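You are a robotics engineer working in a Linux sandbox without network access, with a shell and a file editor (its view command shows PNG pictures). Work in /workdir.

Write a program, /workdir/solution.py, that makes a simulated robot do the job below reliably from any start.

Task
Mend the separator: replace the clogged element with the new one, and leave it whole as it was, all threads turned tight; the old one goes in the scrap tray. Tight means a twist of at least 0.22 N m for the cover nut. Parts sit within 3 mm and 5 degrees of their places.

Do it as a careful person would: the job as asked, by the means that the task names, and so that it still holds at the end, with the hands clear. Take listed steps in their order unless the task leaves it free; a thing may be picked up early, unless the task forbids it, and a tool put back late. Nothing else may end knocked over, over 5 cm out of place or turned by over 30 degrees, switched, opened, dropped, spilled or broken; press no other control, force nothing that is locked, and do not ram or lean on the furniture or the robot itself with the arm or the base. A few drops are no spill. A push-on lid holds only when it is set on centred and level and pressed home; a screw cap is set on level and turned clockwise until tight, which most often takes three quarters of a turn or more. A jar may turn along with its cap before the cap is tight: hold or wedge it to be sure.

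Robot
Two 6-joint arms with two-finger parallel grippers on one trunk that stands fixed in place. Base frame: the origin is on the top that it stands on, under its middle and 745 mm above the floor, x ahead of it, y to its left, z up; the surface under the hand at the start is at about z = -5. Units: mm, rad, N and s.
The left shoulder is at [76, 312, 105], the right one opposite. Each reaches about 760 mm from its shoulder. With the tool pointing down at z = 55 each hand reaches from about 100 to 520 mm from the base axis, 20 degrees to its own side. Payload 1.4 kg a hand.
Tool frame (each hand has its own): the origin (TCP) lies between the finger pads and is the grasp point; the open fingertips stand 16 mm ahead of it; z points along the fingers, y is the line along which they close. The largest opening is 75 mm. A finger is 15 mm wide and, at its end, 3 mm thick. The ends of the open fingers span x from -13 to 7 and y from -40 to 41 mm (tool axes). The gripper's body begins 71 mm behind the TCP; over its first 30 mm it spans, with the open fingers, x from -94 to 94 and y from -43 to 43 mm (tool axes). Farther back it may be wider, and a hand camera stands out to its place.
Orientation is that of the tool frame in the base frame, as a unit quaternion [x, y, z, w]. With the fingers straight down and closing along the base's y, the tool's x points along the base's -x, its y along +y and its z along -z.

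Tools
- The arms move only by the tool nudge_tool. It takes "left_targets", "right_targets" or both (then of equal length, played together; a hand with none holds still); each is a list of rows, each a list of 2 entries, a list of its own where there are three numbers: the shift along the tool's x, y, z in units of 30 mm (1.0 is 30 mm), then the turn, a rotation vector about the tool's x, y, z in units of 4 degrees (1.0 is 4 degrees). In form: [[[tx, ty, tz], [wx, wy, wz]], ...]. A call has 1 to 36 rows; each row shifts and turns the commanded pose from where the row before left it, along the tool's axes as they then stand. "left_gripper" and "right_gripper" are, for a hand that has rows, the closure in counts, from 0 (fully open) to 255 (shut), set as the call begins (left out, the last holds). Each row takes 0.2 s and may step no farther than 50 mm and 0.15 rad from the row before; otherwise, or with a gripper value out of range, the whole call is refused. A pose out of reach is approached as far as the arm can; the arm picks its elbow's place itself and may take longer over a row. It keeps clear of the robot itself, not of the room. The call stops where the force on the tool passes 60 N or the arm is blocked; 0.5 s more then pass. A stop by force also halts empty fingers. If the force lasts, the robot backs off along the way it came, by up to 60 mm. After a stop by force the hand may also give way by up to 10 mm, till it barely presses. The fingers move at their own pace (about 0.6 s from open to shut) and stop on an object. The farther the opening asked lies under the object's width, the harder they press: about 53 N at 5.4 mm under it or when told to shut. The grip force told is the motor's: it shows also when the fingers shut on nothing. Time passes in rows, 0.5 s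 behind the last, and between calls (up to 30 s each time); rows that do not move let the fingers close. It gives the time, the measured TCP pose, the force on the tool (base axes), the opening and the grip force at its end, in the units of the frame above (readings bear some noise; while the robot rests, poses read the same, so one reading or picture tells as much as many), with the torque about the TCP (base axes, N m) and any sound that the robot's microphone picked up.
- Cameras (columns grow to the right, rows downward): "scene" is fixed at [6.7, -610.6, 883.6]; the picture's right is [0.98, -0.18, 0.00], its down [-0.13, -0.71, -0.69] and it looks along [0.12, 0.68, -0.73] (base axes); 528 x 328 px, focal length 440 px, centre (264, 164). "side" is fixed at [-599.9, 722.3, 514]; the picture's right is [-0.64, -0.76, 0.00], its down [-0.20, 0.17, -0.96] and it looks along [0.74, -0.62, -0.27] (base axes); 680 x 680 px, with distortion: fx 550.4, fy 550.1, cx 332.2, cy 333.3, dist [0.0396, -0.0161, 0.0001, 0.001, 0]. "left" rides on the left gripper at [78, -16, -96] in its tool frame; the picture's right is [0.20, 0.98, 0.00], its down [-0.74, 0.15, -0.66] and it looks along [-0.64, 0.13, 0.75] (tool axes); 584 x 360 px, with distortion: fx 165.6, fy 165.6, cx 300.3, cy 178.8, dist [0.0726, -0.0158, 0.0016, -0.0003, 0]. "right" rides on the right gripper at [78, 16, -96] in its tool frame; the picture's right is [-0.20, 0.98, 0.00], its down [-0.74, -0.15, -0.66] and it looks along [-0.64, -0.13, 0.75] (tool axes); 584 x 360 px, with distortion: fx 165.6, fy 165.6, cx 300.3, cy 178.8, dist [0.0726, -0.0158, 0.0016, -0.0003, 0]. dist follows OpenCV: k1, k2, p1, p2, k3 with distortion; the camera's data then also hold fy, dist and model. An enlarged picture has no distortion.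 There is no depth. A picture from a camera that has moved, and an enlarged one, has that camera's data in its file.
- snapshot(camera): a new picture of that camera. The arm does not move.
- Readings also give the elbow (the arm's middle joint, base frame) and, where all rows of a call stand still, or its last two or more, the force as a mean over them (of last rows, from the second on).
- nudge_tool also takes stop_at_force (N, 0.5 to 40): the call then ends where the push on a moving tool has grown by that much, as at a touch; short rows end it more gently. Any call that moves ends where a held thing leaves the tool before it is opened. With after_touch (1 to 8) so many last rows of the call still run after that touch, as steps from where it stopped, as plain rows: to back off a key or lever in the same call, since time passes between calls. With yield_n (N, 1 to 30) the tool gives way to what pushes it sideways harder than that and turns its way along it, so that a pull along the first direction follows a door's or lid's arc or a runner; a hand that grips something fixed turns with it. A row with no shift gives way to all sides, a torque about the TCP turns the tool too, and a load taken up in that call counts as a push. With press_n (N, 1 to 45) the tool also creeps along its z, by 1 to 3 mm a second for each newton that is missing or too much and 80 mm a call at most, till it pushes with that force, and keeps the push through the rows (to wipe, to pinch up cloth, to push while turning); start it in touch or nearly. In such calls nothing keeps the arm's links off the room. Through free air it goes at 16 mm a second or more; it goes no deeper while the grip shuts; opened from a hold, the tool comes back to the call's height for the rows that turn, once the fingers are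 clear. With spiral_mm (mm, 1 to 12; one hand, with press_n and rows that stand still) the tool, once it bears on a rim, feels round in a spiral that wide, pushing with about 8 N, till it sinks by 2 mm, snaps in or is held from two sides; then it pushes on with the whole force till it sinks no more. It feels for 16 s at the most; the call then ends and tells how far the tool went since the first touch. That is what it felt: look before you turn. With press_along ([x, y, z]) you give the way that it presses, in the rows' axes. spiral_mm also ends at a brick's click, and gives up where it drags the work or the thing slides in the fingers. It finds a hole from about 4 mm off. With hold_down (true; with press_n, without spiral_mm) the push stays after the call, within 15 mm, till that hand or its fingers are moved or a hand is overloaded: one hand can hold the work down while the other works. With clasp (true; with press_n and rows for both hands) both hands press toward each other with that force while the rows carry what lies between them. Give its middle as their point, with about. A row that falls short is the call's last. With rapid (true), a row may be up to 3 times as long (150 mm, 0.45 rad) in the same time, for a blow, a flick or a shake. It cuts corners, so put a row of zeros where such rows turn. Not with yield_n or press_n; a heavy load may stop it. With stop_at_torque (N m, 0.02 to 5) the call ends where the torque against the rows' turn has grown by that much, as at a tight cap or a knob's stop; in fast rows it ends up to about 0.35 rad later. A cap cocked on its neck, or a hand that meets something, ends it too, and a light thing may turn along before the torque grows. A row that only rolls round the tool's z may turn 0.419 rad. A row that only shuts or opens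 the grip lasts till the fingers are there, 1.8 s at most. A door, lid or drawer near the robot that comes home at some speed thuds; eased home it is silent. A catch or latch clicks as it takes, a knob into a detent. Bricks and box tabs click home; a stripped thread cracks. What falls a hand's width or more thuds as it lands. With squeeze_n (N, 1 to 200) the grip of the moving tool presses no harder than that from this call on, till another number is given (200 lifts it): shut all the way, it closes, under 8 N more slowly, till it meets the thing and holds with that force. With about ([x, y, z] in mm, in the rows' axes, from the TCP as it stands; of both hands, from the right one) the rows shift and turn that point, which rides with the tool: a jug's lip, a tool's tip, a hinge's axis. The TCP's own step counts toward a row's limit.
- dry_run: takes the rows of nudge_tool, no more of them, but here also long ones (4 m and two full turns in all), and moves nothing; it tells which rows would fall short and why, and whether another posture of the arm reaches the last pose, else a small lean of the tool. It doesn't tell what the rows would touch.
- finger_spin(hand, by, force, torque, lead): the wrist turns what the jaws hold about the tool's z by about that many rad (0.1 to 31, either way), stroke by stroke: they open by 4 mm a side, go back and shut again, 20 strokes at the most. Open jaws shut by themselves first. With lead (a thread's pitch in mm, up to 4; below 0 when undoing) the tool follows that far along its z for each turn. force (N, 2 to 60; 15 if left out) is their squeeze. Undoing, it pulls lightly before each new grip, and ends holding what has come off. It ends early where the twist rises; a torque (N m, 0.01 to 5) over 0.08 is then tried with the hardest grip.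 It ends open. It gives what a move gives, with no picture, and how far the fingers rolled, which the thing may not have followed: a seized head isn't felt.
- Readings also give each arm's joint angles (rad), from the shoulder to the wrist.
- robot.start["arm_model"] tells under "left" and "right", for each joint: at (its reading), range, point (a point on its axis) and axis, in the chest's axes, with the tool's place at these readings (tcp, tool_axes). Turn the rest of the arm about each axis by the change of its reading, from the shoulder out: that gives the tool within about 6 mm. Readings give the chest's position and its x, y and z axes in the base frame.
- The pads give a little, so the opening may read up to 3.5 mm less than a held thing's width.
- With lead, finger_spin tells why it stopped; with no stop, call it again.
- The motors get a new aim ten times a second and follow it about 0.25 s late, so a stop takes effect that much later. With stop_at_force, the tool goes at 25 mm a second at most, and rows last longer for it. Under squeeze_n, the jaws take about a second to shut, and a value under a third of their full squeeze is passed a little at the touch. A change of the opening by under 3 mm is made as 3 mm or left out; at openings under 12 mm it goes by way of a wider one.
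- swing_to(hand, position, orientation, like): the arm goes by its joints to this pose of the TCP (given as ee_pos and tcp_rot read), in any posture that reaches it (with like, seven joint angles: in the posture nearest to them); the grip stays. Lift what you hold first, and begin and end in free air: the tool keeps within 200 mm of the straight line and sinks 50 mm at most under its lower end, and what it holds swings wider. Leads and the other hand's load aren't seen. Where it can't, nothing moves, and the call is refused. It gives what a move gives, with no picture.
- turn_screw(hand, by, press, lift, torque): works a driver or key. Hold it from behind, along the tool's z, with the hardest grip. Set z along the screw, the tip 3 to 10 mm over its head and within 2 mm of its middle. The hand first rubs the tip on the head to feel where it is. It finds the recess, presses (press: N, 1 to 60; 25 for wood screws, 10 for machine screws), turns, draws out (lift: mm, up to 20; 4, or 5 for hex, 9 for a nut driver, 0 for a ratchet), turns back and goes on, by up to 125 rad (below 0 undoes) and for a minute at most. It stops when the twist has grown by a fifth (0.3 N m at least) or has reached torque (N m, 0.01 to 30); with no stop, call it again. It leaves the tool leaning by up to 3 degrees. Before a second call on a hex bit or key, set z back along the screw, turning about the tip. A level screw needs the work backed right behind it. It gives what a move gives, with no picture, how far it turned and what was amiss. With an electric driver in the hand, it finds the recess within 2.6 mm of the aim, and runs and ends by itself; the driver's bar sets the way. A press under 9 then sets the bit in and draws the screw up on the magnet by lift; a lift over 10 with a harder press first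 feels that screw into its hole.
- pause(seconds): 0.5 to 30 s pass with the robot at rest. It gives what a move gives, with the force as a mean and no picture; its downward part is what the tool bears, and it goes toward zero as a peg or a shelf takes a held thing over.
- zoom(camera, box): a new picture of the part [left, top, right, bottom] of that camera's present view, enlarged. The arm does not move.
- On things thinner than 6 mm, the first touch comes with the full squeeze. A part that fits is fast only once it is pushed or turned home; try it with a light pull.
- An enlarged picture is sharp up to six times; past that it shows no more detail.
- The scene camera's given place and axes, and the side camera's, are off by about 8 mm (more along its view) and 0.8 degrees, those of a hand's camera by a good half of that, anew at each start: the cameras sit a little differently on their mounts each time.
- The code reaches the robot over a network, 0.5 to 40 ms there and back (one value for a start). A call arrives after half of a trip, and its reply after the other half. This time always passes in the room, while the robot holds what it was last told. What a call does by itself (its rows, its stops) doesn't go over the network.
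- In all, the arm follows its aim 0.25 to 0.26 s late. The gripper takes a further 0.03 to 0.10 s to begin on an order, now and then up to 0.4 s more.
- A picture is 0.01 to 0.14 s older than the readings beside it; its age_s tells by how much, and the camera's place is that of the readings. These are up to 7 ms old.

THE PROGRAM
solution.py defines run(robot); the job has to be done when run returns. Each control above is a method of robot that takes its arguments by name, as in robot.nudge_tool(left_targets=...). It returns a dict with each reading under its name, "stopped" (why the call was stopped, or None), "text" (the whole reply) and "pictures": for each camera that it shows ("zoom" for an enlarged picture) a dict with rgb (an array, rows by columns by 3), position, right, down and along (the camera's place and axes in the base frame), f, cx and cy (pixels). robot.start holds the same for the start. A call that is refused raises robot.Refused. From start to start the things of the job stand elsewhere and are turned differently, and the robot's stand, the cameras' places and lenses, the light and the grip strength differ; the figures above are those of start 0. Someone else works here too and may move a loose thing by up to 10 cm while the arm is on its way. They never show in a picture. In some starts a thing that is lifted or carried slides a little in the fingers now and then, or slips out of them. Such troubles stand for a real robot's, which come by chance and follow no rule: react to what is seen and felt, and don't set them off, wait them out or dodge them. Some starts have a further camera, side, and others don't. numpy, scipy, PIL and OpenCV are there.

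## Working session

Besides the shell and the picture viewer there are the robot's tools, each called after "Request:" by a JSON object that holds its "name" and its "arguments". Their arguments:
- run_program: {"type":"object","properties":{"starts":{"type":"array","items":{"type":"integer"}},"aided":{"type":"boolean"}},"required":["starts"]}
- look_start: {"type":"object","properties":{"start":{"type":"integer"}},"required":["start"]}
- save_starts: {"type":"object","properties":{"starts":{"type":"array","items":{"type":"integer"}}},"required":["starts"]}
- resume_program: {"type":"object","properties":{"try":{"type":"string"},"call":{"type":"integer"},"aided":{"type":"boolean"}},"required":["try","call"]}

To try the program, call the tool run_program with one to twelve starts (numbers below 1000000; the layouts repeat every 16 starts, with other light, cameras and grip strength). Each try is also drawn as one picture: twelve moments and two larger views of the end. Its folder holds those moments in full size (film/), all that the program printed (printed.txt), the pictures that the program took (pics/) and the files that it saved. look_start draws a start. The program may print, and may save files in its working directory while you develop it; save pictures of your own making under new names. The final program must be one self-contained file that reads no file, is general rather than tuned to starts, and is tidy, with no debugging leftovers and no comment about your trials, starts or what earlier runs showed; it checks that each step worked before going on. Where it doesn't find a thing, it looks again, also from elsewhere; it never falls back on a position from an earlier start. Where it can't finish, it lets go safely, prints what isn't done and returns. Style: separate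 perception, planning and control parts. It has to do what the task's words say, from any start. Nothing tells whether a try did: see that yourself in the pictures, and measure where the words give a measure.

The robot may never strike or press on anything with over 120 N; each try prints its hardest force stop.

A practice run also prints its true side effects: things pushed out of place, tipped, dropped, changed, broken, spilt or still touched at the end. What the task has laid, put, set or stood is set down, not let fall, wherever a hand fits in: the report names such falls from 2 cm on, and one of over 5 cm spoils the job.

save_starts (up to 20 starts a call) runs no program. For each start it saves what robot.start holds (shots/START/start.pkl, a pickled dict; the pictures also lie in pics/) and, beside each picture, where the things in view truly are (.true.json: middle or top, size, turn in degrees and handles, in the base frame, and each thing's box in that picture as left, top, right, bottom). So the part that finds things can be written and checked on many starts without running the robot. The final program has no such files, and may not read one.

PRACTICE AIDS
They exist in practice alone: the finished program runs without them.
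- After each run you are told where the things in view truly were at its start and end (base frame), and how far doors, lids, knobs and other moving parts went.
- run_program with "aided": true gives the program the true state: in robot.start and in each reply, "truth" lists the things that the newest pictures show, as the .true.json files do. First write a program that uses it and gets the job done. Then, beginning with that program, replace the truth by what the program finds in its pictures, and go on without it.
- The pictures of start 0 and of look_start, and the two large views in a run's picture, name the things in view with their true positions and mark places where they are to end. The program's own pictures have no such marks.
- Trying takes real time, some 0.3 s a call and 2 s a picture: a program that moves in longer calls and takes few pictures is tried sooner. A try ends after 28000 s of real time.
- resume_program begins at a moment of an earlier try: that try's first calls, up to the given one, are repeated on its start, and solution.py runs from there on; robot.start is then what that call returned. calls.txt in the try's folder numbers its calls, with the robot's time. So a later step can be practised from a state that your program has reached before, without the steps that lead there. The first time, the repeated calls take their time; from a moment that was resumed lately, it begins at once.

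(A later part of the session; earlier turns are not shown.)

View /workdir/runs/027_start401/film.png

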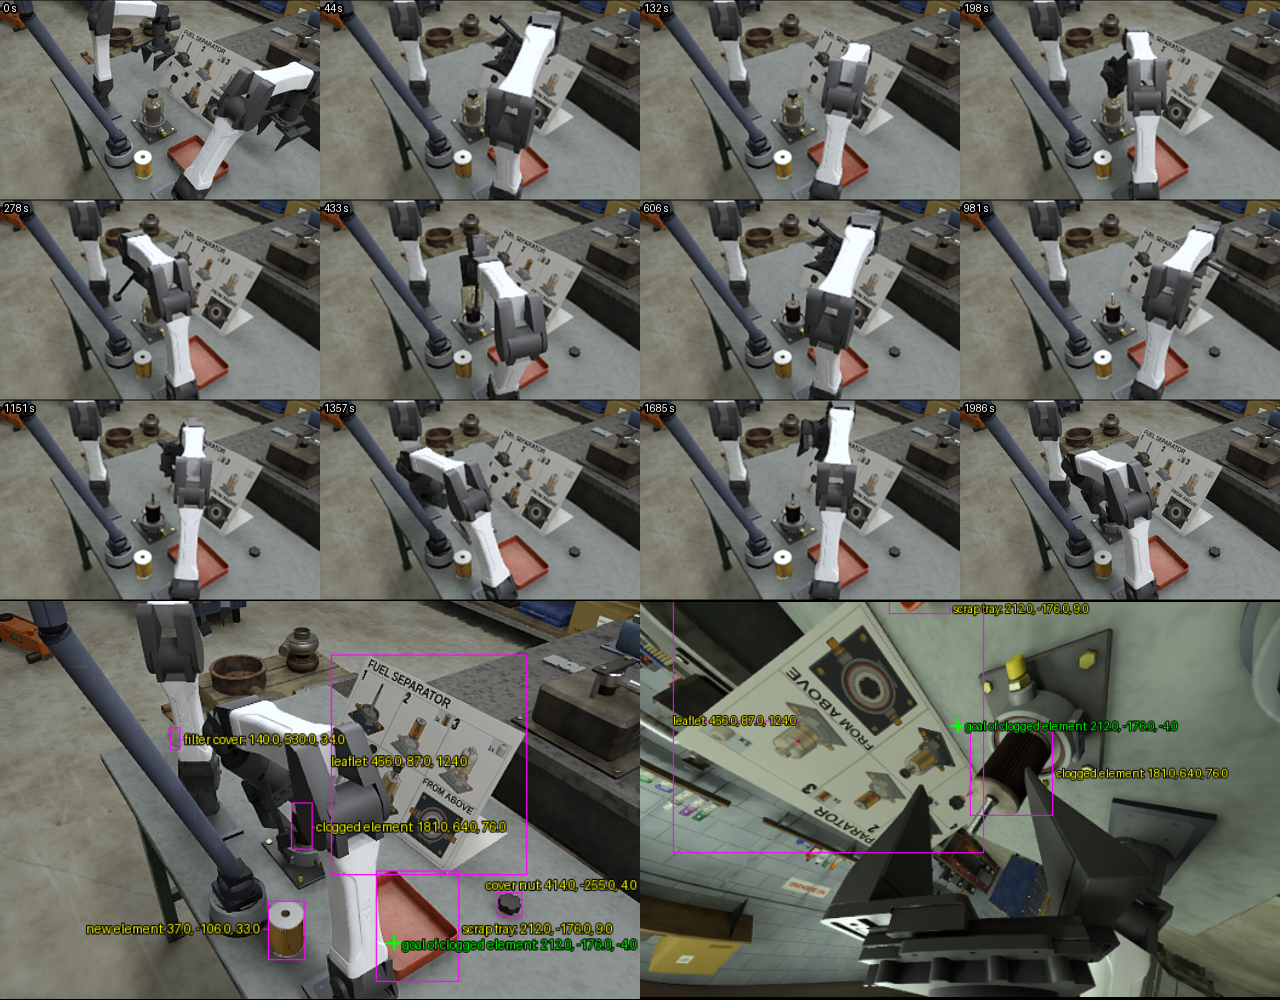

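View /workdir/runs/027_start407/film.png

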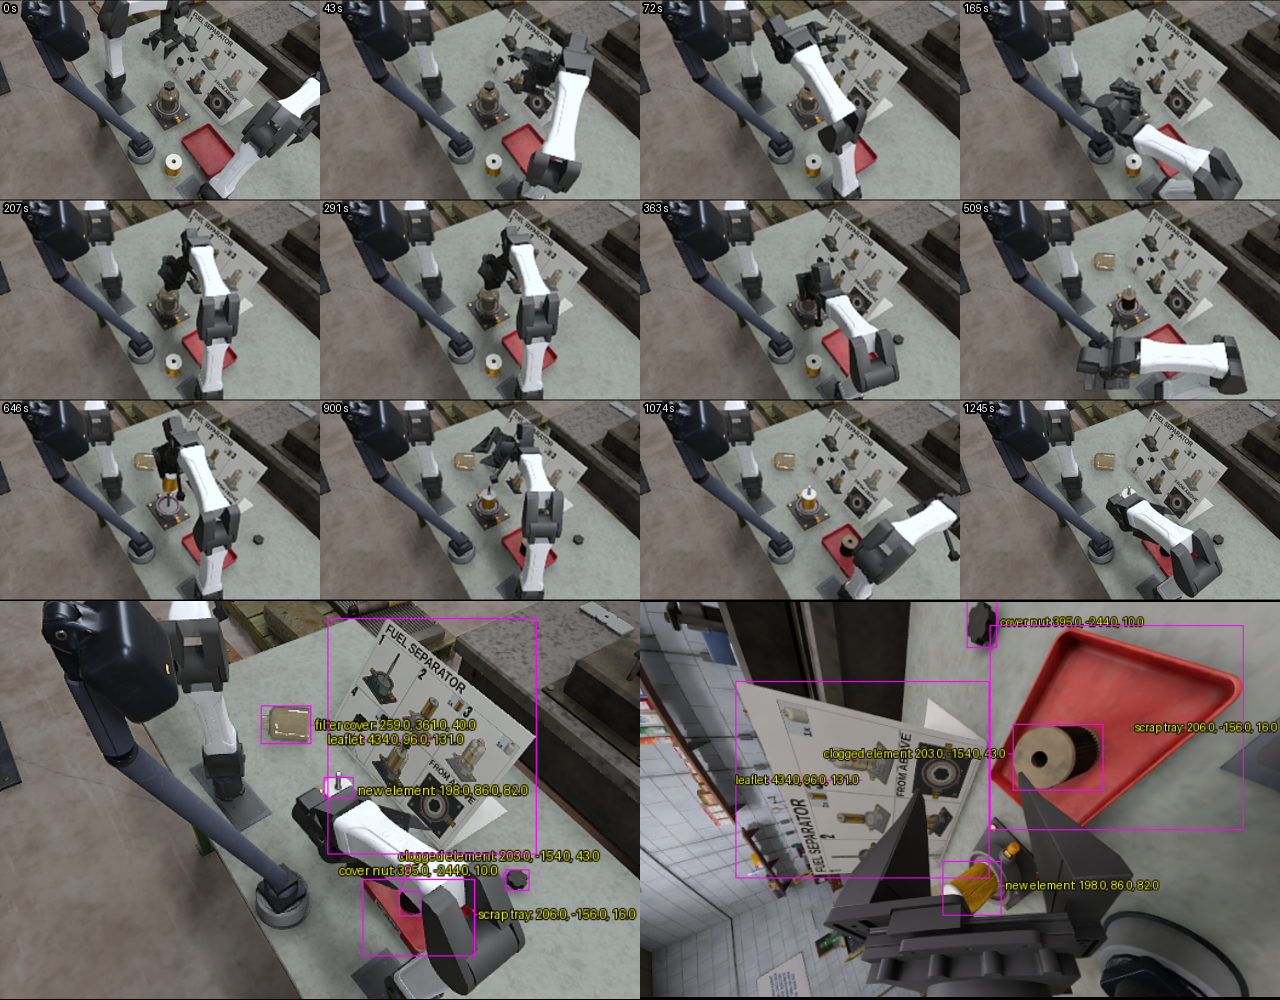

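```bash
cd /workdir && cat parts/50_scene.py parts/62_sites.py parts/64_planner.py
```

```text
# =============================================================================
# Perception: the scene
# =============================================================================

class Scene:
    """How the things stand, as far as it is known."""

    def __init__(self):
        self.places = {}
        self.thread = "loose"       # or "tight", or "jammed"

    @property
    def table(self):
        return self.places[BASE][2, 3] if BASE in self.places else -5.0

    def on_stud(self, height):
        return self.places[BASE][:3, 3] + height * UP

    def height(self, shape):
        return self.places[shape][2, 3] - self.table

    def off_axis(self, point):
        return length((point - self.on_stud(0))[:2])

    def at_stud(self, place):
        return self.off_axis(place[:3, 3]) < 45

    def stack(self):
        """The things that make up the separator just now, from the bottom up."""
        return [shape for shape in (BASE, OLD, NEW, COVER, NUT)
                if shape in self.places and self.at_stud(self.places[shape])]

    def home(self, shape):
        """Where a part is to be put in the end."""
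        return pose(apply(self.places[TRAY], TRAY_FLOOR * UP) if shape is OLD else self.on_stud(shape.perches[0]))

    def is_home(self, shape):
        if shape not in self.places:
            return False
        place = self.places[shape]
        if shape is OLD:
            return (np.abs(apply(inv(self.places[TRAY]), OLD.middle(place))) < [70, 50, 55]).all()
        above_seat = self.height(shape) - shape.perches[0]
        return self.off_axis(place[:3, 3]) < 6 and -15 < above_seat < 2.5 and tilt_of(place) < 0.09

    def note(self, shape, place):
        """Notes where a thing was seen.

        An element looks alike at both ends; when it topples, its foot stays nearest to where it stood.
        A part on its seat stands more exactly than it can be measured.
        """
        last = self.places[shape]
        if shape in (NEW, OLD) and is_lying(place) and not is_lying(last):
            if place[:2, 2] @ (shape.middle(place) - last[:3, 3])[:2] < 0:
                place = swivel(shape.middle(place), np.pi) @ place
        self.places[shape] = place
        if shape in (NEW, COVER) and self.is_home(shape):
            self.places[shape] = self.home(shape)

    def separator(self, without=None):
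        """The separator as it stands, as one shape."""
        whole = replace(BASE, colour="")
        for shape in self.stack()[1:]:
            if shape is not without:
                whole = joined(whole, shape, inv(self.places[BASE]) @ self.places[shape])
        return whole

    def hulls(self, without=()):
        return [apply(place, hull) for shape, place in self.places.items() if shape not in without
                for hull in shape.hulls]

    def others(self, shape):
        return [(other, place) for other, place in self.places.items() if other is not shape and other.cores]

    def register(self, view, shape, guess, doubt):
        """Corrects where a picture was taken from by the separator in it, without the part that is near `guess`."""
        base = self.places[BASE]
        sighting = fit(self.separator(shape), base, [view], doubt_of(doubt, doubt), [(shape, guess)])
        if sighting.score > 0.15 + 0.03 * apart(base, sighting.place)[0] / doubt:
            view.shift(base @ inv(sighting.place))

    def candidates(self, shape, centre, radius, views):
        """For each way in which a thing can rest, its likeliest pose within `radius` of `centre`; the best first."""
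        others, spot, sightings = self.others(shape), np.r_[centre[:2], self.table], []
        for tilt in shape.rests:
            place = search(shape, shape.resting(spot, tilt), radius, views, others)
            sightings.append(fit(shape, place, views, level_doubt(shape, place, 3, 3), others))
        if self.off_axis(centre) < radius + 20:
            for height in shape.perches:
                sightings.append(fit(shape, pose(self.on_stud(height)), views, doubt_of(2, 3, 0.03, 0.5), others))
        return [sighting.place for sighting in sorted(sightings, key=lambda sighting: -sighting.merit)]

    def recognise(self, shape, guess, views):
        """A thing's pose from close pictures of the place `guess`, or None if they do not show it."""
        if self.at_stud(guess):
            for view in views:
                self.register(view, shape, guess, 2.5)
        best, doubt = (0.0, None), doubt_of(1.5, 1.5, 0.01, 0.01)
        for place in self.candidates(shape, shape.middle(guess), 25, views)[:4]:
            sightings = [fit(shape, place, [view], doubt, self.others(shape)) for view in views]
            score, colour, merit = np.mean([(seen.score, seen.colour, seen.merit) for seen in sightings], axis=0)
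            if score > 0.34 and min(seen.score for seen in sightings) > 0.22 and colour > 0.58 and merit > best[0]:
                best = merit, place
        return best[1]


# =============================================================================
# Planning: where to look from, how to grip and where to put things
# =============================================================================

def viewpoints(space, targets, spare, distances, elevations, count):
    """Joint angles, clearance and camera place of postures from which the hand camera sees the targets."""
    kinematics, found = space.kinematics, []
    for _ in range(150 * count):
        elevation = RANDOM.uniform(*elevations)
        sight = np.cos(elevation) * around(RANDOM.uniform(-np.pi, np.pi)) - np.sin(elevation) * UP
        eye = targets.mean(axis=0) - RANDOM.uniform(*distances) * sight
        past_fingers = unit([RANDOM.uniform(-0.9, 0.9), RANDOM.uniform(-0.65, -0.1), 1.0])
        axes = rot(RANDOM.uniform(-np.pi, np.pi) * sight) @ rot(np.pi * unit(past_fingers + sight))
        q = kinematics.true.inverse(pose(eye, axes) @ inv(kinematics.mount))
        room = space.clearance(q)
        if room > 25 and space.joint_room(q) > 0.1 and space.sees(q, targets, spare):
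            found.append((q, room, eye))
            if len(found) == count:
                break
    return found


def spread_out(candidates, target, count):
    """Of the viewpoints, a few that look from directions far apart, in the order of the arm's swing."""
    sights, chosen = np.array([unit(eye - target) for _, _, eye in candidates]), [0]
    while len(chosen) < min(count, len(candidates)):
        chosen.append((sights @ sights[chosen].T).max(axis=1).argmin())
    return sorted((candidates[i][0] for i in chosen), key=lambda q: q[0]) if candidates else []


@dataclass
class Grip:
    """How a round part is taken: across its axis. Leans are angles between tool and axis, in degrees."""
    height: float               # where on the part's axis
    depth: float                # how far ahead of the TCP
    width: float
    opening: float
    squeeze: float
    mass: float
    usual: tuple                # the least, the liked and the greatest usual lean
    possible: tuple             # the least and the greatest lean at which the hand clears the part
    shoulder: float = 0.0       # how much higher it is taken at the least lean, for the fingers to clear its shoulder

    def tool(self, place, heading, lean):
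        """The tool's pose for a part at `place`; heading and lean (rad) are reckoned in the part's frame."""
        height = self.height + np.interp(np.degrees(lean) - self.possible[0], (0, 24), (self.shoulder, 0))
        return place @ tool_pose(height * UP, heading, lean) @ pose((-1, 0, -self.depth))

    def choices(self):
        """The leans (rad) to choose from, each with its drawback, the least drawback first."""
        least, liked, greatest = self.usual
        leans = np.arange(self.possible[0], self.possible[1] + 1, 8)
        drawbacks = 0.4 * np.minimum(abs(leans - liked), 60) + 40 * ((leans < least) | (leans > greatest))
        return [(np.radians(leans[i]), drawbacks[i]) for i in np.argsort(drawbacks)]


ELEMENT_GRIP = Grip(height=58, depth=5, width=57, opening=75, squeeze=20, mass=0.08,
                    usual=(10, 34, 66), possible=(-110, 106))
COVER_GRIP = Grip(height=106, depth=10, width=35, opening=60, squeeze=50, mass=0.18,
                  usual=(24, 56, 72), possible=(-72, 88), shoulder=6)
NUT_GRIP = Grip(height=16.5, depth=5, width=38, opening=58, squeeze=25, mass=0.03,
                usual=(8, 40, 40), possible=(-176, 176))
GRIPS = {OLD: ELEMENT_GRIP, NEW: ELEMENT_GRIP, COVER: COVER_GRIP, NUT: NUT_GRIP}


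@dataclass
class Site:
    """A pose where a part is taken or put."""
    space: FreeSpace
    grip: Grip
    place: np.ndarray
    standoff: float             # how far the empty hand rises to be clear of the part
    rise: float                 # how far the part rises to be free
    whim: float = 0.0           # the chance part of the merits
    known: dict = field(default_factory=dict)

    BEST = 47.0

    def merit(self, tool):
        space, room, joint_room = self.space, 35.0, 0.2
        for height in (0, self.rise, self.rise / 2):
            q = space.kinematics.true.inverse(raised(tool, height))
            if space.clearance(q) < 1:
                return -np.inf
            room, joint_room = min(room, space.clearance(q, table=False)), min(joint_room, space.joint_room(q) - 0.03)
        return room + 60 * joint_room - 6 * (abs(q[4]) + abs(q[5])) - 15 * abs(tool[2, 1]) - self.whim * RANDOM.random()

    def tools(self, lean):
        """Merit and pose of the tool for all headings that work, the best first."""
        if lean not in self.known:
            headings = bearing(self.place[2]) + np.arange(40) * np.pi / 20
            tools = [self.grip.tool(self.place, heading, lean) for heading in headings]
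            rated = [(self.merit(tool), tool) for tool in tools]
            self.known[lean] = sorted((item for item in rated if np.isfinite(item[0])), key=lambda item: -item[0])
        return self.known[lean]


def plan_transfer(source, goal, allowed=lambda tool: True):
    """Merit and tool pose for the best way to take a part at one site so that it can be put at the other."""
    best = -np.inf, None
    for lean, drawback in source.grip.choices():
        if 2 * Site.BEST - drawback > best[0] and source.tools(lean) and goal.tools(lean):
            ends = [next((item for item in site.tools(lean) if allowed(item[1])), (-np.inf, None))
                    for site in (source, goal)]
            best = max(best, (ends[0][0] + ends[1][0] - drawback, ends[0][1]), key=lambda item: item[0])
    return best


def plan_strokes(space, place):
    """The lean, and the first and last heading, of the widest swing that the hand can give the nut."""
    grip, best = NUT_GRIP, (0.4, None)
    headings = bearing(place - arm_base(space.hand)) + np.radians(np.arange(-78, 79, 3))

    def is_free(tool):
        postures = [space.kinematics.true.inverse(raised(tool, height)) for height in (0, 40)]
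        return all(space.clearance(q) > 18 and space.joint_room(q) > 0.06 for q in postures)

    for lean, drawback in grip.choices()[:5]:
        rated = [(is_free(grip.tool(pose(place), heading, lean)), heading) for heading in headings]
        for free, group in itertools.groupby(rated, key=lambda item: item[0]):
            arc = [heading for _, heading in group]
            merit = arc[-1] - arc[0] - 0.03 * drawback
            if free and merit > best[0]:
                best = merit, (lean, arc[0], arc[-1])
    if best[1] is None:
        raise Trouble("no room to turn the nut")
    return best[1]


def free_spots(space, radius, known_table, reserved, near, whim):
    """Merit and place of free spots, the best first. The table is known to reach the points `known_table`."""
    edges = ConvexHull(known_table[:, :2]).equations
    low, high = known_table.min(axis=0), known_table.max(axis=0)
    spots = box(np.arange(low[0], high[0], 15), np.arange(low[1], high[1], 15), (space.obstacles.table,))
    reach = length((spots - arm_base(space.hand))[:, :2])
    inside = -(spots[:, :2] @ edges[:, :2].T + edges[:, 2]).max(axis=1) - radius
    gaps = [bodies.distance(spots + z * UP) for bodies in (space.obstacles, reserved) for z in (5, 60, 120)]
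    free = np.min(gaps, axis=0) - radius
    merits = np.minimum(free, 60) + 0.3 * np.minimum(inside, 60) - 0.05 * length(spots - near) - 0.1 * abs(reach - 370)
    merits -= 2 * whim * RANDOM.random(len(spots))
    merits[(inside < 0) | (free < 12) | (reach < 170) | (reach > 570)] = -np.inf
    while np.isfinite(merits.max()):
        spot = spots[merits.argmax()]
        yield merits.max(), spot
        merits[length(spots - spot) < 40] = -np.inf


# =============================================================================
# Planning: the moves of the parts and their order
# =============================================================================

class Planner:
    """Decides how, and where to, the parts are moved."""

    def __init__(self, kinematics, scene, fixtures, known_table):
        self.kinematics, self.scene, self.fixtures, self.known_table = kinematics, scene, fixtures, known_table
        self.whim = 0.0         # raised after a setback, so that the next plan is another one

    def space(self, opening=FULL_OPENING, load=(), without=(), floor=0.0):
        obstacles = Obstacles(self.scene.table + floor, self.fixtures + self.scene.hulls(without))
        return FreeSpace(self.kinematics, obstacles, opening, load)

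    def site(self, shape, place):
        scene, grip = self.scene, GRIPS[shape]
        standoff = shape.radius + 28 if tilt_of(place) > 0.4 else shape.height - grip.height + 40
        without, rise = [shape], standoff
        if scene.at_stud(place):
            without, rise = without + scene.stack(), max(scene.table + STUD_TIP + 22 - place[2, 3], 35)
        return Site(self.space(grip.opening, without=without), grip, place, standoff, rise, self.whim)

    def reserved(self, shape):
        """The room that the hand will need for the other parts."""
        scene, stud = self.scene, pose(self.scene.on_stud(SEAT))
        moves = [(OLD, stud, stud), (OLD, scene.home(OLD), stud)]
        loose = [part for part in (NEW, COVER, NUT) if part is not shape and part not in scene.stack()]
        moves += [(part, scene.places[part], scene.home(part)) for part in loose]
        tools = [plan_transfer(self.site(part, place), self.site(part, goal))[1] for part, place, goal in moves]
        zones = [apply(tool, box((-90, 100), (-45, 45), (-125, -75))) for tool in tools if tool is not None]
        return Obstacles(scene.table, zones + self.fixtures)

    def spots(self, shape, radius, count):
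        """Merit and place of the best spots on the table for a part."""
        scene = self.scene
        table = np.vstack(scene.hulls() + [self.known_table])
        space = self.space(without=[shape])
        spots = free_spots(space, radius, table, self.reserved(shape), scene.on_stud(0), self.whim)
        return list(itertools.islice(spots, count))

    def parking(self, shape):
        """Where to stand a part that is taken off the separator."""
        source = self.site(shape, self.scene.places[shape])
        spots = self.spots(shape, shape.radius, 8)
        if not spots:
            raise Trouble(f"no free spot for the {shape.name}")
        return pose(max(spots, key=lambda item: item[0] + plan_transfer(source, self.site(shape, pose(item[1])))[0])[1])

    def stops(self, shape):
        """Sites where a part may be set down for a new grip: standing ones first, then lying ones."""
        for _, spot in self.spots(shape, shape.radius, 8):
            yield self.site(shape, pose(spot))
        for (_, spot), direction in itertools.product(self.spots(shape, shape.size, 4), np.arange(12) * np.pi / 6):
            yield self.site(shape, shape.resting(spot, 90, direction))

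    def route(self, shape, goal, allowed):
        """The tool pose with which to take a part, and where to bring it: to the goal, or else to a stop on the way."""
        source, target = self.site(shape, self.scene.places[shape]), self.site(shape, goal)
        tool = plan_transfer(source, target, allowed)[1]
        if tool is not None:
            return tool, goal
        ways = [(plan_transfer(source, stop)[0] + plan_transfer(stop, target)[0], stop) for stop in self.stops(shape)]
        for merit, stop in sorted(ways, key=lambda item: -item[0]):
            tool = plan_transfer(source, stop, allowed)[1]
            if np.isfinite(merit) and tool is not None:
                return tool, stop.place
        raise Trouble(f"no way to move the {shape.name}")

    def refuge(self, shape, lean):
        """Where to set down a part that is held at this lean."""
        for stop in self.stops(shape):
            if stop.tools(lean):
                return stop.place
        raise Trouble(f"no place to set the {shape.name} down")


def next_step(scene):
    """What is to be done next, and with which part; None when the job is done."""
    stack, order = scene.stack()[1:], [NEW, COVER, NUT]
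    while stack and stack[0] is order[0] and scene.is_home(stack[0]) and (stack[0], scene.thread) != (NUT, "jammed"):
        stack, order = stack[1:], order[1:]
    if stack and stack not in (order[:1], [OLD]):
        return "park", stack[-1]
    if not scene.is_home(OLD):
        return "bring home", OLD
    if order:
        return "bring home", order[0]
    return None if scene.thread == "tight" else ("tighten", NUT)
```

```bash
cd /workdir && cat parts/75_observer.py parts/80_handler.py parts/90_job.py
```

```text
# =============================================================================
# Control: looking
# =============================================================================

# High postures of the right arm, from which its camera covers the table
SURVEY = np.array([
    (0.0, -0.1, -0.25, -0.12, 0.85, -1.5), (0.0, -0.5, -0.05, -0.45, 0.0, 0.0), (0.1, -0.5, 0.0, -0.12, -0.85, 1.5),
    (0.1, 0.3, -0.7, -0.12, -0.95, 1.3), (0.55, 0.2, -0.7, -0.4, -0.6, -0.6), (0.6, -0.15, -0.2, -0.12, -0.85, 1.5),
    (0.7, -0.8, 0.05, -0.15, 0.0, 0.0), (1.0, -0.5, 0.05, -0.12, -0.8, 1.7), (1.05, 0.25, -0.75, -0.12, -0.5, 1.2),
    (1.2, -0.3, -0.2, -0.3, 0.0, 0.0), (1.4, -0.6, 0.05, -0.4, 0.7, 0.6), (1.5, 0.3, -0.7, -0.12, 0.95, -1.3),
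    (1.5, -0.45, 0.0, -0.12, 0.85, -1.5), (0.8, -0.1, -0.25, -0.12, 0.85, -1.7)])
TABLE_MIDDLE, TABLE_RADIUS = np.array([300.0, -50.0, 0.0]), 480.0


@dataclass
class Observer:
    """Takes the hand camera where it has to look, and keeps the scene up to date."""
    arm: Arm
    scene: Scene
    planner: Planner

    def survey(self):
        """Calibrates the arm and finds the things on the table."""
        arm, places, calibration = self.arm, self.scene.places, Calibration(self.arm.kinematics)
        views, about = calibration.views, pose(TABLE_MIDDLE + self.scene.table * UP)
        for postures in (SURVEY, SURVEY[::-1] - [0.2, 0, 0, 0, 0, 0]):
            for q in postures:
                arm.sweep(q)
                calibration.add(arm.look())
            calibration.solve()
            sightings = {shape: fit(shape, search(shape, about, TABLE_RADIUS, views), views, doubt_of(3, 5, 0, 0.03))
                         for shape in (BASE, NEW, TRAY, LEAFLET)}
            missing = [shape.name for shape, sighting in sightings.items() if sighting.score < 0.15]
            if not missing:
                break
        else:
            raise Trouble(f"the {missing[0]} is not to be found")
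        places.update({shape: sighting.place for shape, sighting in sightings.items()})
        for shape, height in ((OLD, SEAT), (COVER, SEAT), (NUT, NUT_SEAT)):
            places[shape] = raised(places[BASE], height)
        self.measure_separator(calibration)
        for shape in (NEW, TRAY, LEAFLET):
            places[shape][2, 3] = self.scene.table
            places[shape] = fit(shape, places[shape], views, doubt_of(4, 0, 0, 0.02)).place

    def measure_separator(self, calibration):
        """Looks at the separator from close by, which also sharpens the calibration where the work is done."""
        arm, scene, places = self.arm, self.scene, self.scene.places
        middle, space, details = scene.on_stud(70), self.planner.space(), {}
        options = viewpoints(space, middle + np.outer([-60, 0, 70], UP), 90, (190, 300), (0.5, 1.1), 100)
        for _ in self.tour(spread_out([option for option in options if option[1] > 40], middle, 7)):
            calibration.add(arm.look())
            view = details[len(calibration.views) - 1] = arm.look(np.vstack(scene.hulls((NEW, TRAY, LEAFLET))))
            sighting = fit(BASE, places[BASE], [view], doubt_of(4, 4, 0.02, 0.02), scene.others(BASE))
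            view.shift(places[BASE] @ inv(sighting.place))
        if not details:
            raise Trouble("the arm cannot get near the separator")
        sighting = fit(NUT, raised(places[NUT], 1), list(details.values()), doubt_of(0, 2.5, 0, 0.6))
        nut = inv(places[BASE]) @ sighting.place
        whole, element = joined(BASE, NUT, nut), [(OLD, places[OLD])]
        for index, view in details.items():
            sighting = fit(whole, places[BASE], [view], doubt_of(2, 2, 0.015, 0.015), element)
            calibration.add_sighting(index, view.camera, sighting)
        base = calibration.solve(places[BASE])
        places.update({BASE: base, OLD: raised(base, SEAT), COVER: raised(base, SEAT), NUT: base @ nut})

    def tour(self, postures):
        """Halts at each of the postures that the arm can get to."""
        for q in postures:
            try:
                self.arm.travel(self.planner.space(self.arm.opening), q)
            except Trouble:
                continue
            yield q

    def look_round(self, centre, size, count):
        """Pictures of a place from different sides, with the arm higher than any loose part."""
        space, frame = self.planner.space(floor=90), prism(size, -min(size, 70), min(size, 70), centre)
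        options = viewpoints(space, centre[None], size + 15, (0.5 * size + 150, 380), (0.55, 1.25), 50)
        return [self.arm.look(frame) for _ in self.tour(spread_out(options, centre, count))]

    def leads(self, shape):
        """Where a thing may be: at its last place, round about there, or anywhere on the table."""
        last = self.scene.places[shape]
        yield last
        views = self.look_round(shape.middle(last), 140 + shape.size, 4)
        if views:
            yield from self.scene.candidates(shape, shape.middle(last), 140, views)[:2]
        views = [self.arm.look() for _ in self.tour(SURVEY)]
        if views:
            yield from self.scene.candidates(shape, TABLE_MIDDLE, TABLE_RADIUS, views)[:3]

    def locate(self, shape):
        """Looks for a thing and notes its place. Returns whether it was found."""
        for guess in self.leads(shape):
            views = self.look_round(shape.middle(guess), 20 + shape.size, 3)
            place = self.scene.recognise(shape, guess, views) if views else None
            if place is not None:
                self.scene.note(shape, place)
                return True
        return False

    def sight(self, shape, guess, doubt, by_stud):
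        """Measures a thing that is before or between the fingers: against the hand, or else against the stud."""
        scene, middle = self.scene, shape.middle(guess)
        frame = apply(guess, np.vstack(shape.hulls))
        frame += 15 * unit(frame - middle)
        if scene.at_stud(guess):
            low = np.clip(guess[2, 3] - scene.table - 60, SEAT, 110)
            frame = np.vstack([frame, prism(35, low, STUD_TIP + 5, scene.on_stud(0))])
        view = self.arm.look(frame).between_fingers()
        if by_stud and scene.at_stud(guess):
            scene.register(view, shape, guess, 1.2)
        for widening in (1, 3):
            sighting = fit(shape, guess, [view], widening * doubt, scene.others(shape))
            if sighting.is_sure:
                return sighting.place
        raise Trouble(f"the {shape.name} is not where it should be")

    def check(self, shape):
        """Measures a resting thing that is before the fingers, and notes its place."""
        guess = self.scene.places[shape]
        self.scene.places[shape] = self.sight(shape, guess, level_doubt(shape, guess, 2.2, 1.2), by_stud=False)
        return self.scene.places[shape]

    def check_seat(self, shape):
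        """Makes sure that a part which was left on the stud sits right."""
        scene = self.scene
        guess = aligning(scene.places[shape], scene.home(shape)) @ scene.places[shape]
        doubt = adjoint(pose(GRIPS[shape].height * UP)) @ doubt_of(0.7, 3, 0.025, 0.2)
        scene.note(shape, self.sight(shape, guess, doubt, by_stud=True))
        if not scene.is_home(shape):
            raise Trouble(f"the {shape.name} does not sit right")


# =============================================================================
# Control: taking, carrying and putting parts
# =============================================================================

# The heights at which a part has to enter something on its way down the stud, each with the play that it has there
GATES = {NEW: ((STUD_TIP, 3.0), (TUBE_TOP, 1.5)),
         COVER: ((ELEMENT_TOP, 4.0), (COVER_ON_STUD, 2.5)),
         NUT: ((STUD_TIP, 2.5),)}
# Where a part is tried at a gate, ahead and sideways of the hand, in multiples of the play
PECKS = ((-0.2, 0), (-1, 0), (1, 0), (-2, 0), (2, 0), (-0.5, 1), (-0.5, -1), (-3, 0), (3, 0))


@dataclass
class Handler:
    """Moves the parts, and checks by eye and by feel how each move went."""
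    arm: Arm
    scene: Scene
    planner: Planner
    observer: Observer
    held: Shape = None
    grip: np.ndarray = None     # the held part's pose in the tool frame

    @property
    def place(self):
        return self.arm.tool @ self.grip

    @property
    def lean(self):
        return np.arctan2(-self.grip[0, 2], -self.grip[2, 2])

    def is_holding(self):
        return self.held is not None and abs(self.arm.opening - GRIPS[self.held].width) < 6

    def space(self):
        if not self.held:
            return self.planner.space(self.arm.opening)
        points = np.vstack(self.held.hulls + [prism(self.held.radius / 2, 0, 0)[:12], np.zeros(3)])
        return self.planner.space(self.arm.opening, apply(self.grip, points))

    def go(self, tool):
        self.arm.travel(self.space(), self.arm.kinematics.true.inverse(tool))

    def back_off(self):
        start = self.arm.target
        self.arm.glide(raised(start, self.space().way_out(start)), 12, 25, corrected=False)

    def tool_for(self, place):
        """The nearest tool pose that has the held part at `place`."""
        return aligning(self.arm.target @ self.grip, place) @ self.arm.target

    def grasp(self, shape, squeeze):
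        self.arm.shut(squeeze)
        if abs(self.arm.opening - GRIPS[shape].width) > 3.5:
            raise Trouble(f"the fingers missed the {shape.name}")

    def take(self, shape, tool):
        """Takes a part with the tool pose planned for it, and lifts it free."""
        arm, site = self.arm, self.planner.site(shape, self.scene.places[shape])
        arm.open(site.grip.opening)
        self.go(raised(tool, site.standoff))
        arm.settle(arm.target, 2.0)
        for height, tolerance in ((10, 2.6), (0, 1.2)):
            arm.settle(raised(aligning(site.place, self.observer.check(shape)) @ tool, height), tolerance)
        self.grasp(shape, site.grip.squeeze)
        self.lift(shape, site.rise)

    def lift(self, shape, rise):
        arm, start = self.arm, self.arm.target
        self.held, self.grip = shape, inv(arm.tool) @ self.scene.places.pop(shape)
        arm.payload = GRIPS[shape].mass
        if not arm.glide(raised(start, 12), 5, 25) or not arm.glide(raised(start, rise), 12, 25):
            self.lower(start @ self.grip)
            self.let_go(self.place)
            raise Trouble(f"the {shape.name} does not come up")
        self.regard()

    def regard(self):
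        """Looks how the part sits in the fingers. Where the picture does not tell, what was known holds."""
        if not self.is_holding():
            raise Trouble(f"the {self.held.name} has slipped out")
        loose = adjoint(inv(self.grip)) @ np.diag([2, 1.5, 2, 0.01, 0.04, 0.01])
        slide, spin = np.r_[3 * self.place[2, :3], 0, 0, 0], np.r_[np.zeros(5), self.held.symmetry / 4]
        with contextlib.suppress(Trouble):
            seen = self.observer.sight(self.held, self.place, np.column_stack([loose, slide, spin]), by_stud=True)
            self.grip = inv(self.arm.tool) @ seen
        return self.place

    def carry(self, goal):
        """Brings the held part over its goal."""
        arm, site, space = self.arm, self.planner.site(self.held, goal), self.space()
        for _, tool in site.tools(self.lean):
            q = arm.kinematics.true.inverse(aligning(tool @ self.grip, raised(goal, site.rise)) @ tool)
            if space.clearance(q) > 1 and arm.may_reach(tool):
                arm.travel(space, q)
                return self.regard()
        raise Trouble(f"no way to put the {self.held.name} there")

    def lower(self, goal, guided=False):
        """Lowers the held part till it bears on something, and returns whether that is near the goal."""
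        arm, tool, friction = self.arm, self.tool_for(goal), 5 if guided else 0
        if arm.target[2, 3] < tool[2, 3] + 5 or arm.glide(raised(tool, 5), 9, 7 + friction, not guided):
            arm.glide(raised(tool, -14), 2.5, 4 + friction, not guided)
        return (arm.tool - tool)[2, 3] < 8 or (self.regard() - goal)[2, 3] < 8

    def release(self, place):
        self.scene.places[self.held], opening = place, GRIPS[self.held].opening
        self.held = None
        self.arm.relax()
        self.arm.open(opening)

    def let_go(self, goal):
        """Leaves the part, which rests about as at `goal`, and lifts the hand off it."""
        shape, place = self.held, aligning(self.place, pose(self.place[:3, 3], goal[:3, :3])) @ self.place
        self.release(place)
        self.arm.line(raised(self.arm.target, self.planner.site(shape, place).standoff))

    def put(self, goal):
        shape = self.held
        self.carry(goal)
        if not self.lower(goal):
            raise Trouble(f"something is in the way of the {shape.name}")
        self.let_go(goal)
        self.observer.check(shape)

    def centre(self, goal):
        for _ in range(3):
            self.arm.settle(self.tool_for(goal), 0.9, self.grip[:3, 3])
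            place = self.regard()
            if length((place - goal)[:2, 3]) < 1.3 and tilt_of(place) < 0.03:
                break

    def centre_foot(self):
        """Swings the cover about its neck, which the stud holds, till its foot is over the bowl."""
        for _ in range(3):
            foot, neck = apply(self.place, [0 * UP, COVER.height * UP])
            if self.scene.off_axis(foot) < 1.5:
                break
            turn = rot(np.cross(UP, foot - self.scene.on_stud(0)) / COVER.height)
            self.arm.line(pose(neck - turn @ neck, turn) @ self.arm.tool)
            self.regard()

    def wiggle(self):
        """Keeps up the push while the hand circles and sways a little, so that the part finds its way in."""
        start, shares = self.arm.target, np.linspace(0, 1, 20)
        sways = around(5 * np.pi * shares) * np.sqrt(np.abs(np.sin(np.pi * shares)))[:, None]
        self.arm.follow([pose(start[:3, 3] + 2 * sway, rot(0.035 * sway) @ start[:3, :3]) for sway in sways])

    def sinks(self, place, depth):
        self.arm.glide(self.tool_for(raised(place, -depth - 4)), 3, 5)
        return self.place[2, 3] < place[2, 3] - depth

    def enter(self, gate, play, depth):
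        """Lowers the held part past a gate, trying round about if it catches."""
        across = rot(heading_of(self.arm.target) * UP)[:, :2]
        for peck in PECKS:
            place = pose(self.scene.on_stud(gate) + play * across @ peck)
            self.centre(raised(place, 7))
            if self.sinks(place, depth):
                return
            self.wiggle()
            if self.sinks(place, depth):
                return
            self.arm.glide(self.tool_for(raised(place, 7)), 6, 25)
        raise Trouble(f"the {self.held.name} does not go on")

    def mount(self):
        """Puts the held part onto the stud."""
        shape, scene = self.held, self.scene
        goal = scene.home(shape)
        self.carry(goal)
        for gate, play in GATES[shape]:
            self.arm.glide(self.tool_for(pose(scene.on_stud(gate + 7))), 10, 9)
            if self.place[2, 3] > scene.table + gate + 22:
                raise Trouble(f"the {shape.name} catches on the stud")
            self.enter(gate, play, min(5, (gate - shape.perches[0]) / 2))
            self.regard()
        if shape is COVER:
            self.centre_foot()
        if not self.lower(pose(np.r_[(self.arm.target @ self.grip)[:2, 3], goal[2, 3]]), guided=True):
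            raise Trouble(f"the {shape.name} does not go home")
        self.wiggle()
        self.let_go(goal)
        self.observer.check_seat(shape)

    def free_hand(self):
        """After a setback: sets down what is still held, and takes the open hand up and away."""
        if self.is_holding():
            self.back_off()
            self.put(self.planner.refuge(self.held, self.lean))
        elif self.held:
            fall = self.place[2, 3] - self.scene.table - (self.held.perches[0] if self.scene.at_stud(self.place) else 0)
            self.release(raised(self.place, -fall))
        self.arm.open(FULL_OPENING)
        self.back_off()

    def abandon(self):
        """Sets what is still held on whatever is below it, and takes the hand away."""
        if self.is_holding():
            self.lower(raised(self.place, self.scene.table - self.place[2, 3]))
            self.release(self.place)
        self.free_hand()


# =============================================================================
# The job
# =============================================================================

RAISED = np.array([0.0, -0.5, 0.0, -0.2, 0.0, 0.0])
ASIDE = np.array([1.0, -0.15, -0.3, -0.2, 0.0, 0.0])


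class Job:
    """The right arm does the work, while the left one keeps out of its way."""

    MOST_STEPS = 30

    def __init__(self, robot):
        self.arm, self.idle, self.scene = Arm(robot, "right"), Arm(robot, "left"), Scene()
        known_table = np.vstack([box((20, 100), (-400, 400), (0,)), prism(70, 0, 1, self.arm.tool[:3, 3])])
        self.planner = Planner(self.arm.kinematics, self.scene, robot_hulls(self.idle.kinematics, ASIDE), known_table)
        self.observer = Observer(self.arm, self.scene, self.planner)
        self.handler = Handler(self.arm, self.scene, self.planner, self.observer)
        self.part = NUT         # the part that was last worked on

    def raise_arms(self):
        for arm in (self.idle, self.arm):
            arm.sweep(arm.angles + [0, -0.3, -0.3, 0, 0, 0])
            arm.swing(arm.kinematics.read.forward(np.r_[arm.motors[0], RAISED[1:]]))
            arm.take_up(arm.aim)
        self.idle.sweep(ASIDE)

    def move(self, part, goal):
        scene, handler = self.scene, self.handler
        if part is NUT and NUT in scene.stack():
            NutTurner(handler).unscrew()
        else:
            tool, goal = self.planner.route(part, goal, self.arm.may_reach)
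            handler.take(part, tool)
        if scene.at_stud(goal):
            handler.mount()
        else:
            handler.put(goal)

    def perform(self, action, part):
        self.part = part
        if action == "tighten":
            NutTurner(self.handler).tighten()
            for shape in (TRAY, OLD):
                self.observer.locate(shape)
        else:
            self.move(part, self.planner.parking(part) if action == "park" else self.scene.home(part))
            if part is OLD and self.scene.is_home(OLD):
                self.observer.check(TRAY)

    def recover(self):
        """Frees the hand, and looks afresh for the part in question and for all that stands loose."""
        self.handler.free_hand()
        if not self.observer.locate(self.part):
            raise Trouble(f"the {self.part.name} is not to be found")
        for shape in (NEW, OLD, COVER, NUT, TRAY):
            in_doubt = shape not in self.scene.stack() or (shape is COVER and self.scene.thread == "jammed")
            if in_doubt and shape is not self.part:
                self.observer.locate(shape)

    def work(self):
        """Does whatever the state of things calls for, till the separator is mended."""
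        setbacks = 0
        for _ in range(self.MOST_STEPS):
            try:
                self.planner.whim = 6.0 * setbacks
                if setbacks:
                    self.recover()
                step = next_step(self.scene)
                if step is None:
                    return
                self.perform(*step)
                setbacks = 0
            except Trouble as trouble:
                print(f"Setback: {trouble}")
                setbacks += 1
                if setbacks > 5:
                    return

    def undone(self):
        astray = [part for part in (OLD, NEW, COVER, NUT) if not self.scene.is_home(part)]
        items = [f"the {part.name} is not in its place" for part in astray]
        return items if self.scene.thread == "tight" else items + ["the nut is not tight"]


def run(robot):
    job = Job(robot)
    try:
        job.raise_arms()
        job.observer.survey()
        job.work()
        job.handler.abandon()
    except Trouble as trouble:
        print(f"Stopped: {trouble}")
    print("Not done: " + "; ".join(job.undone()) if job.undone() else "The separator is mended.")
```

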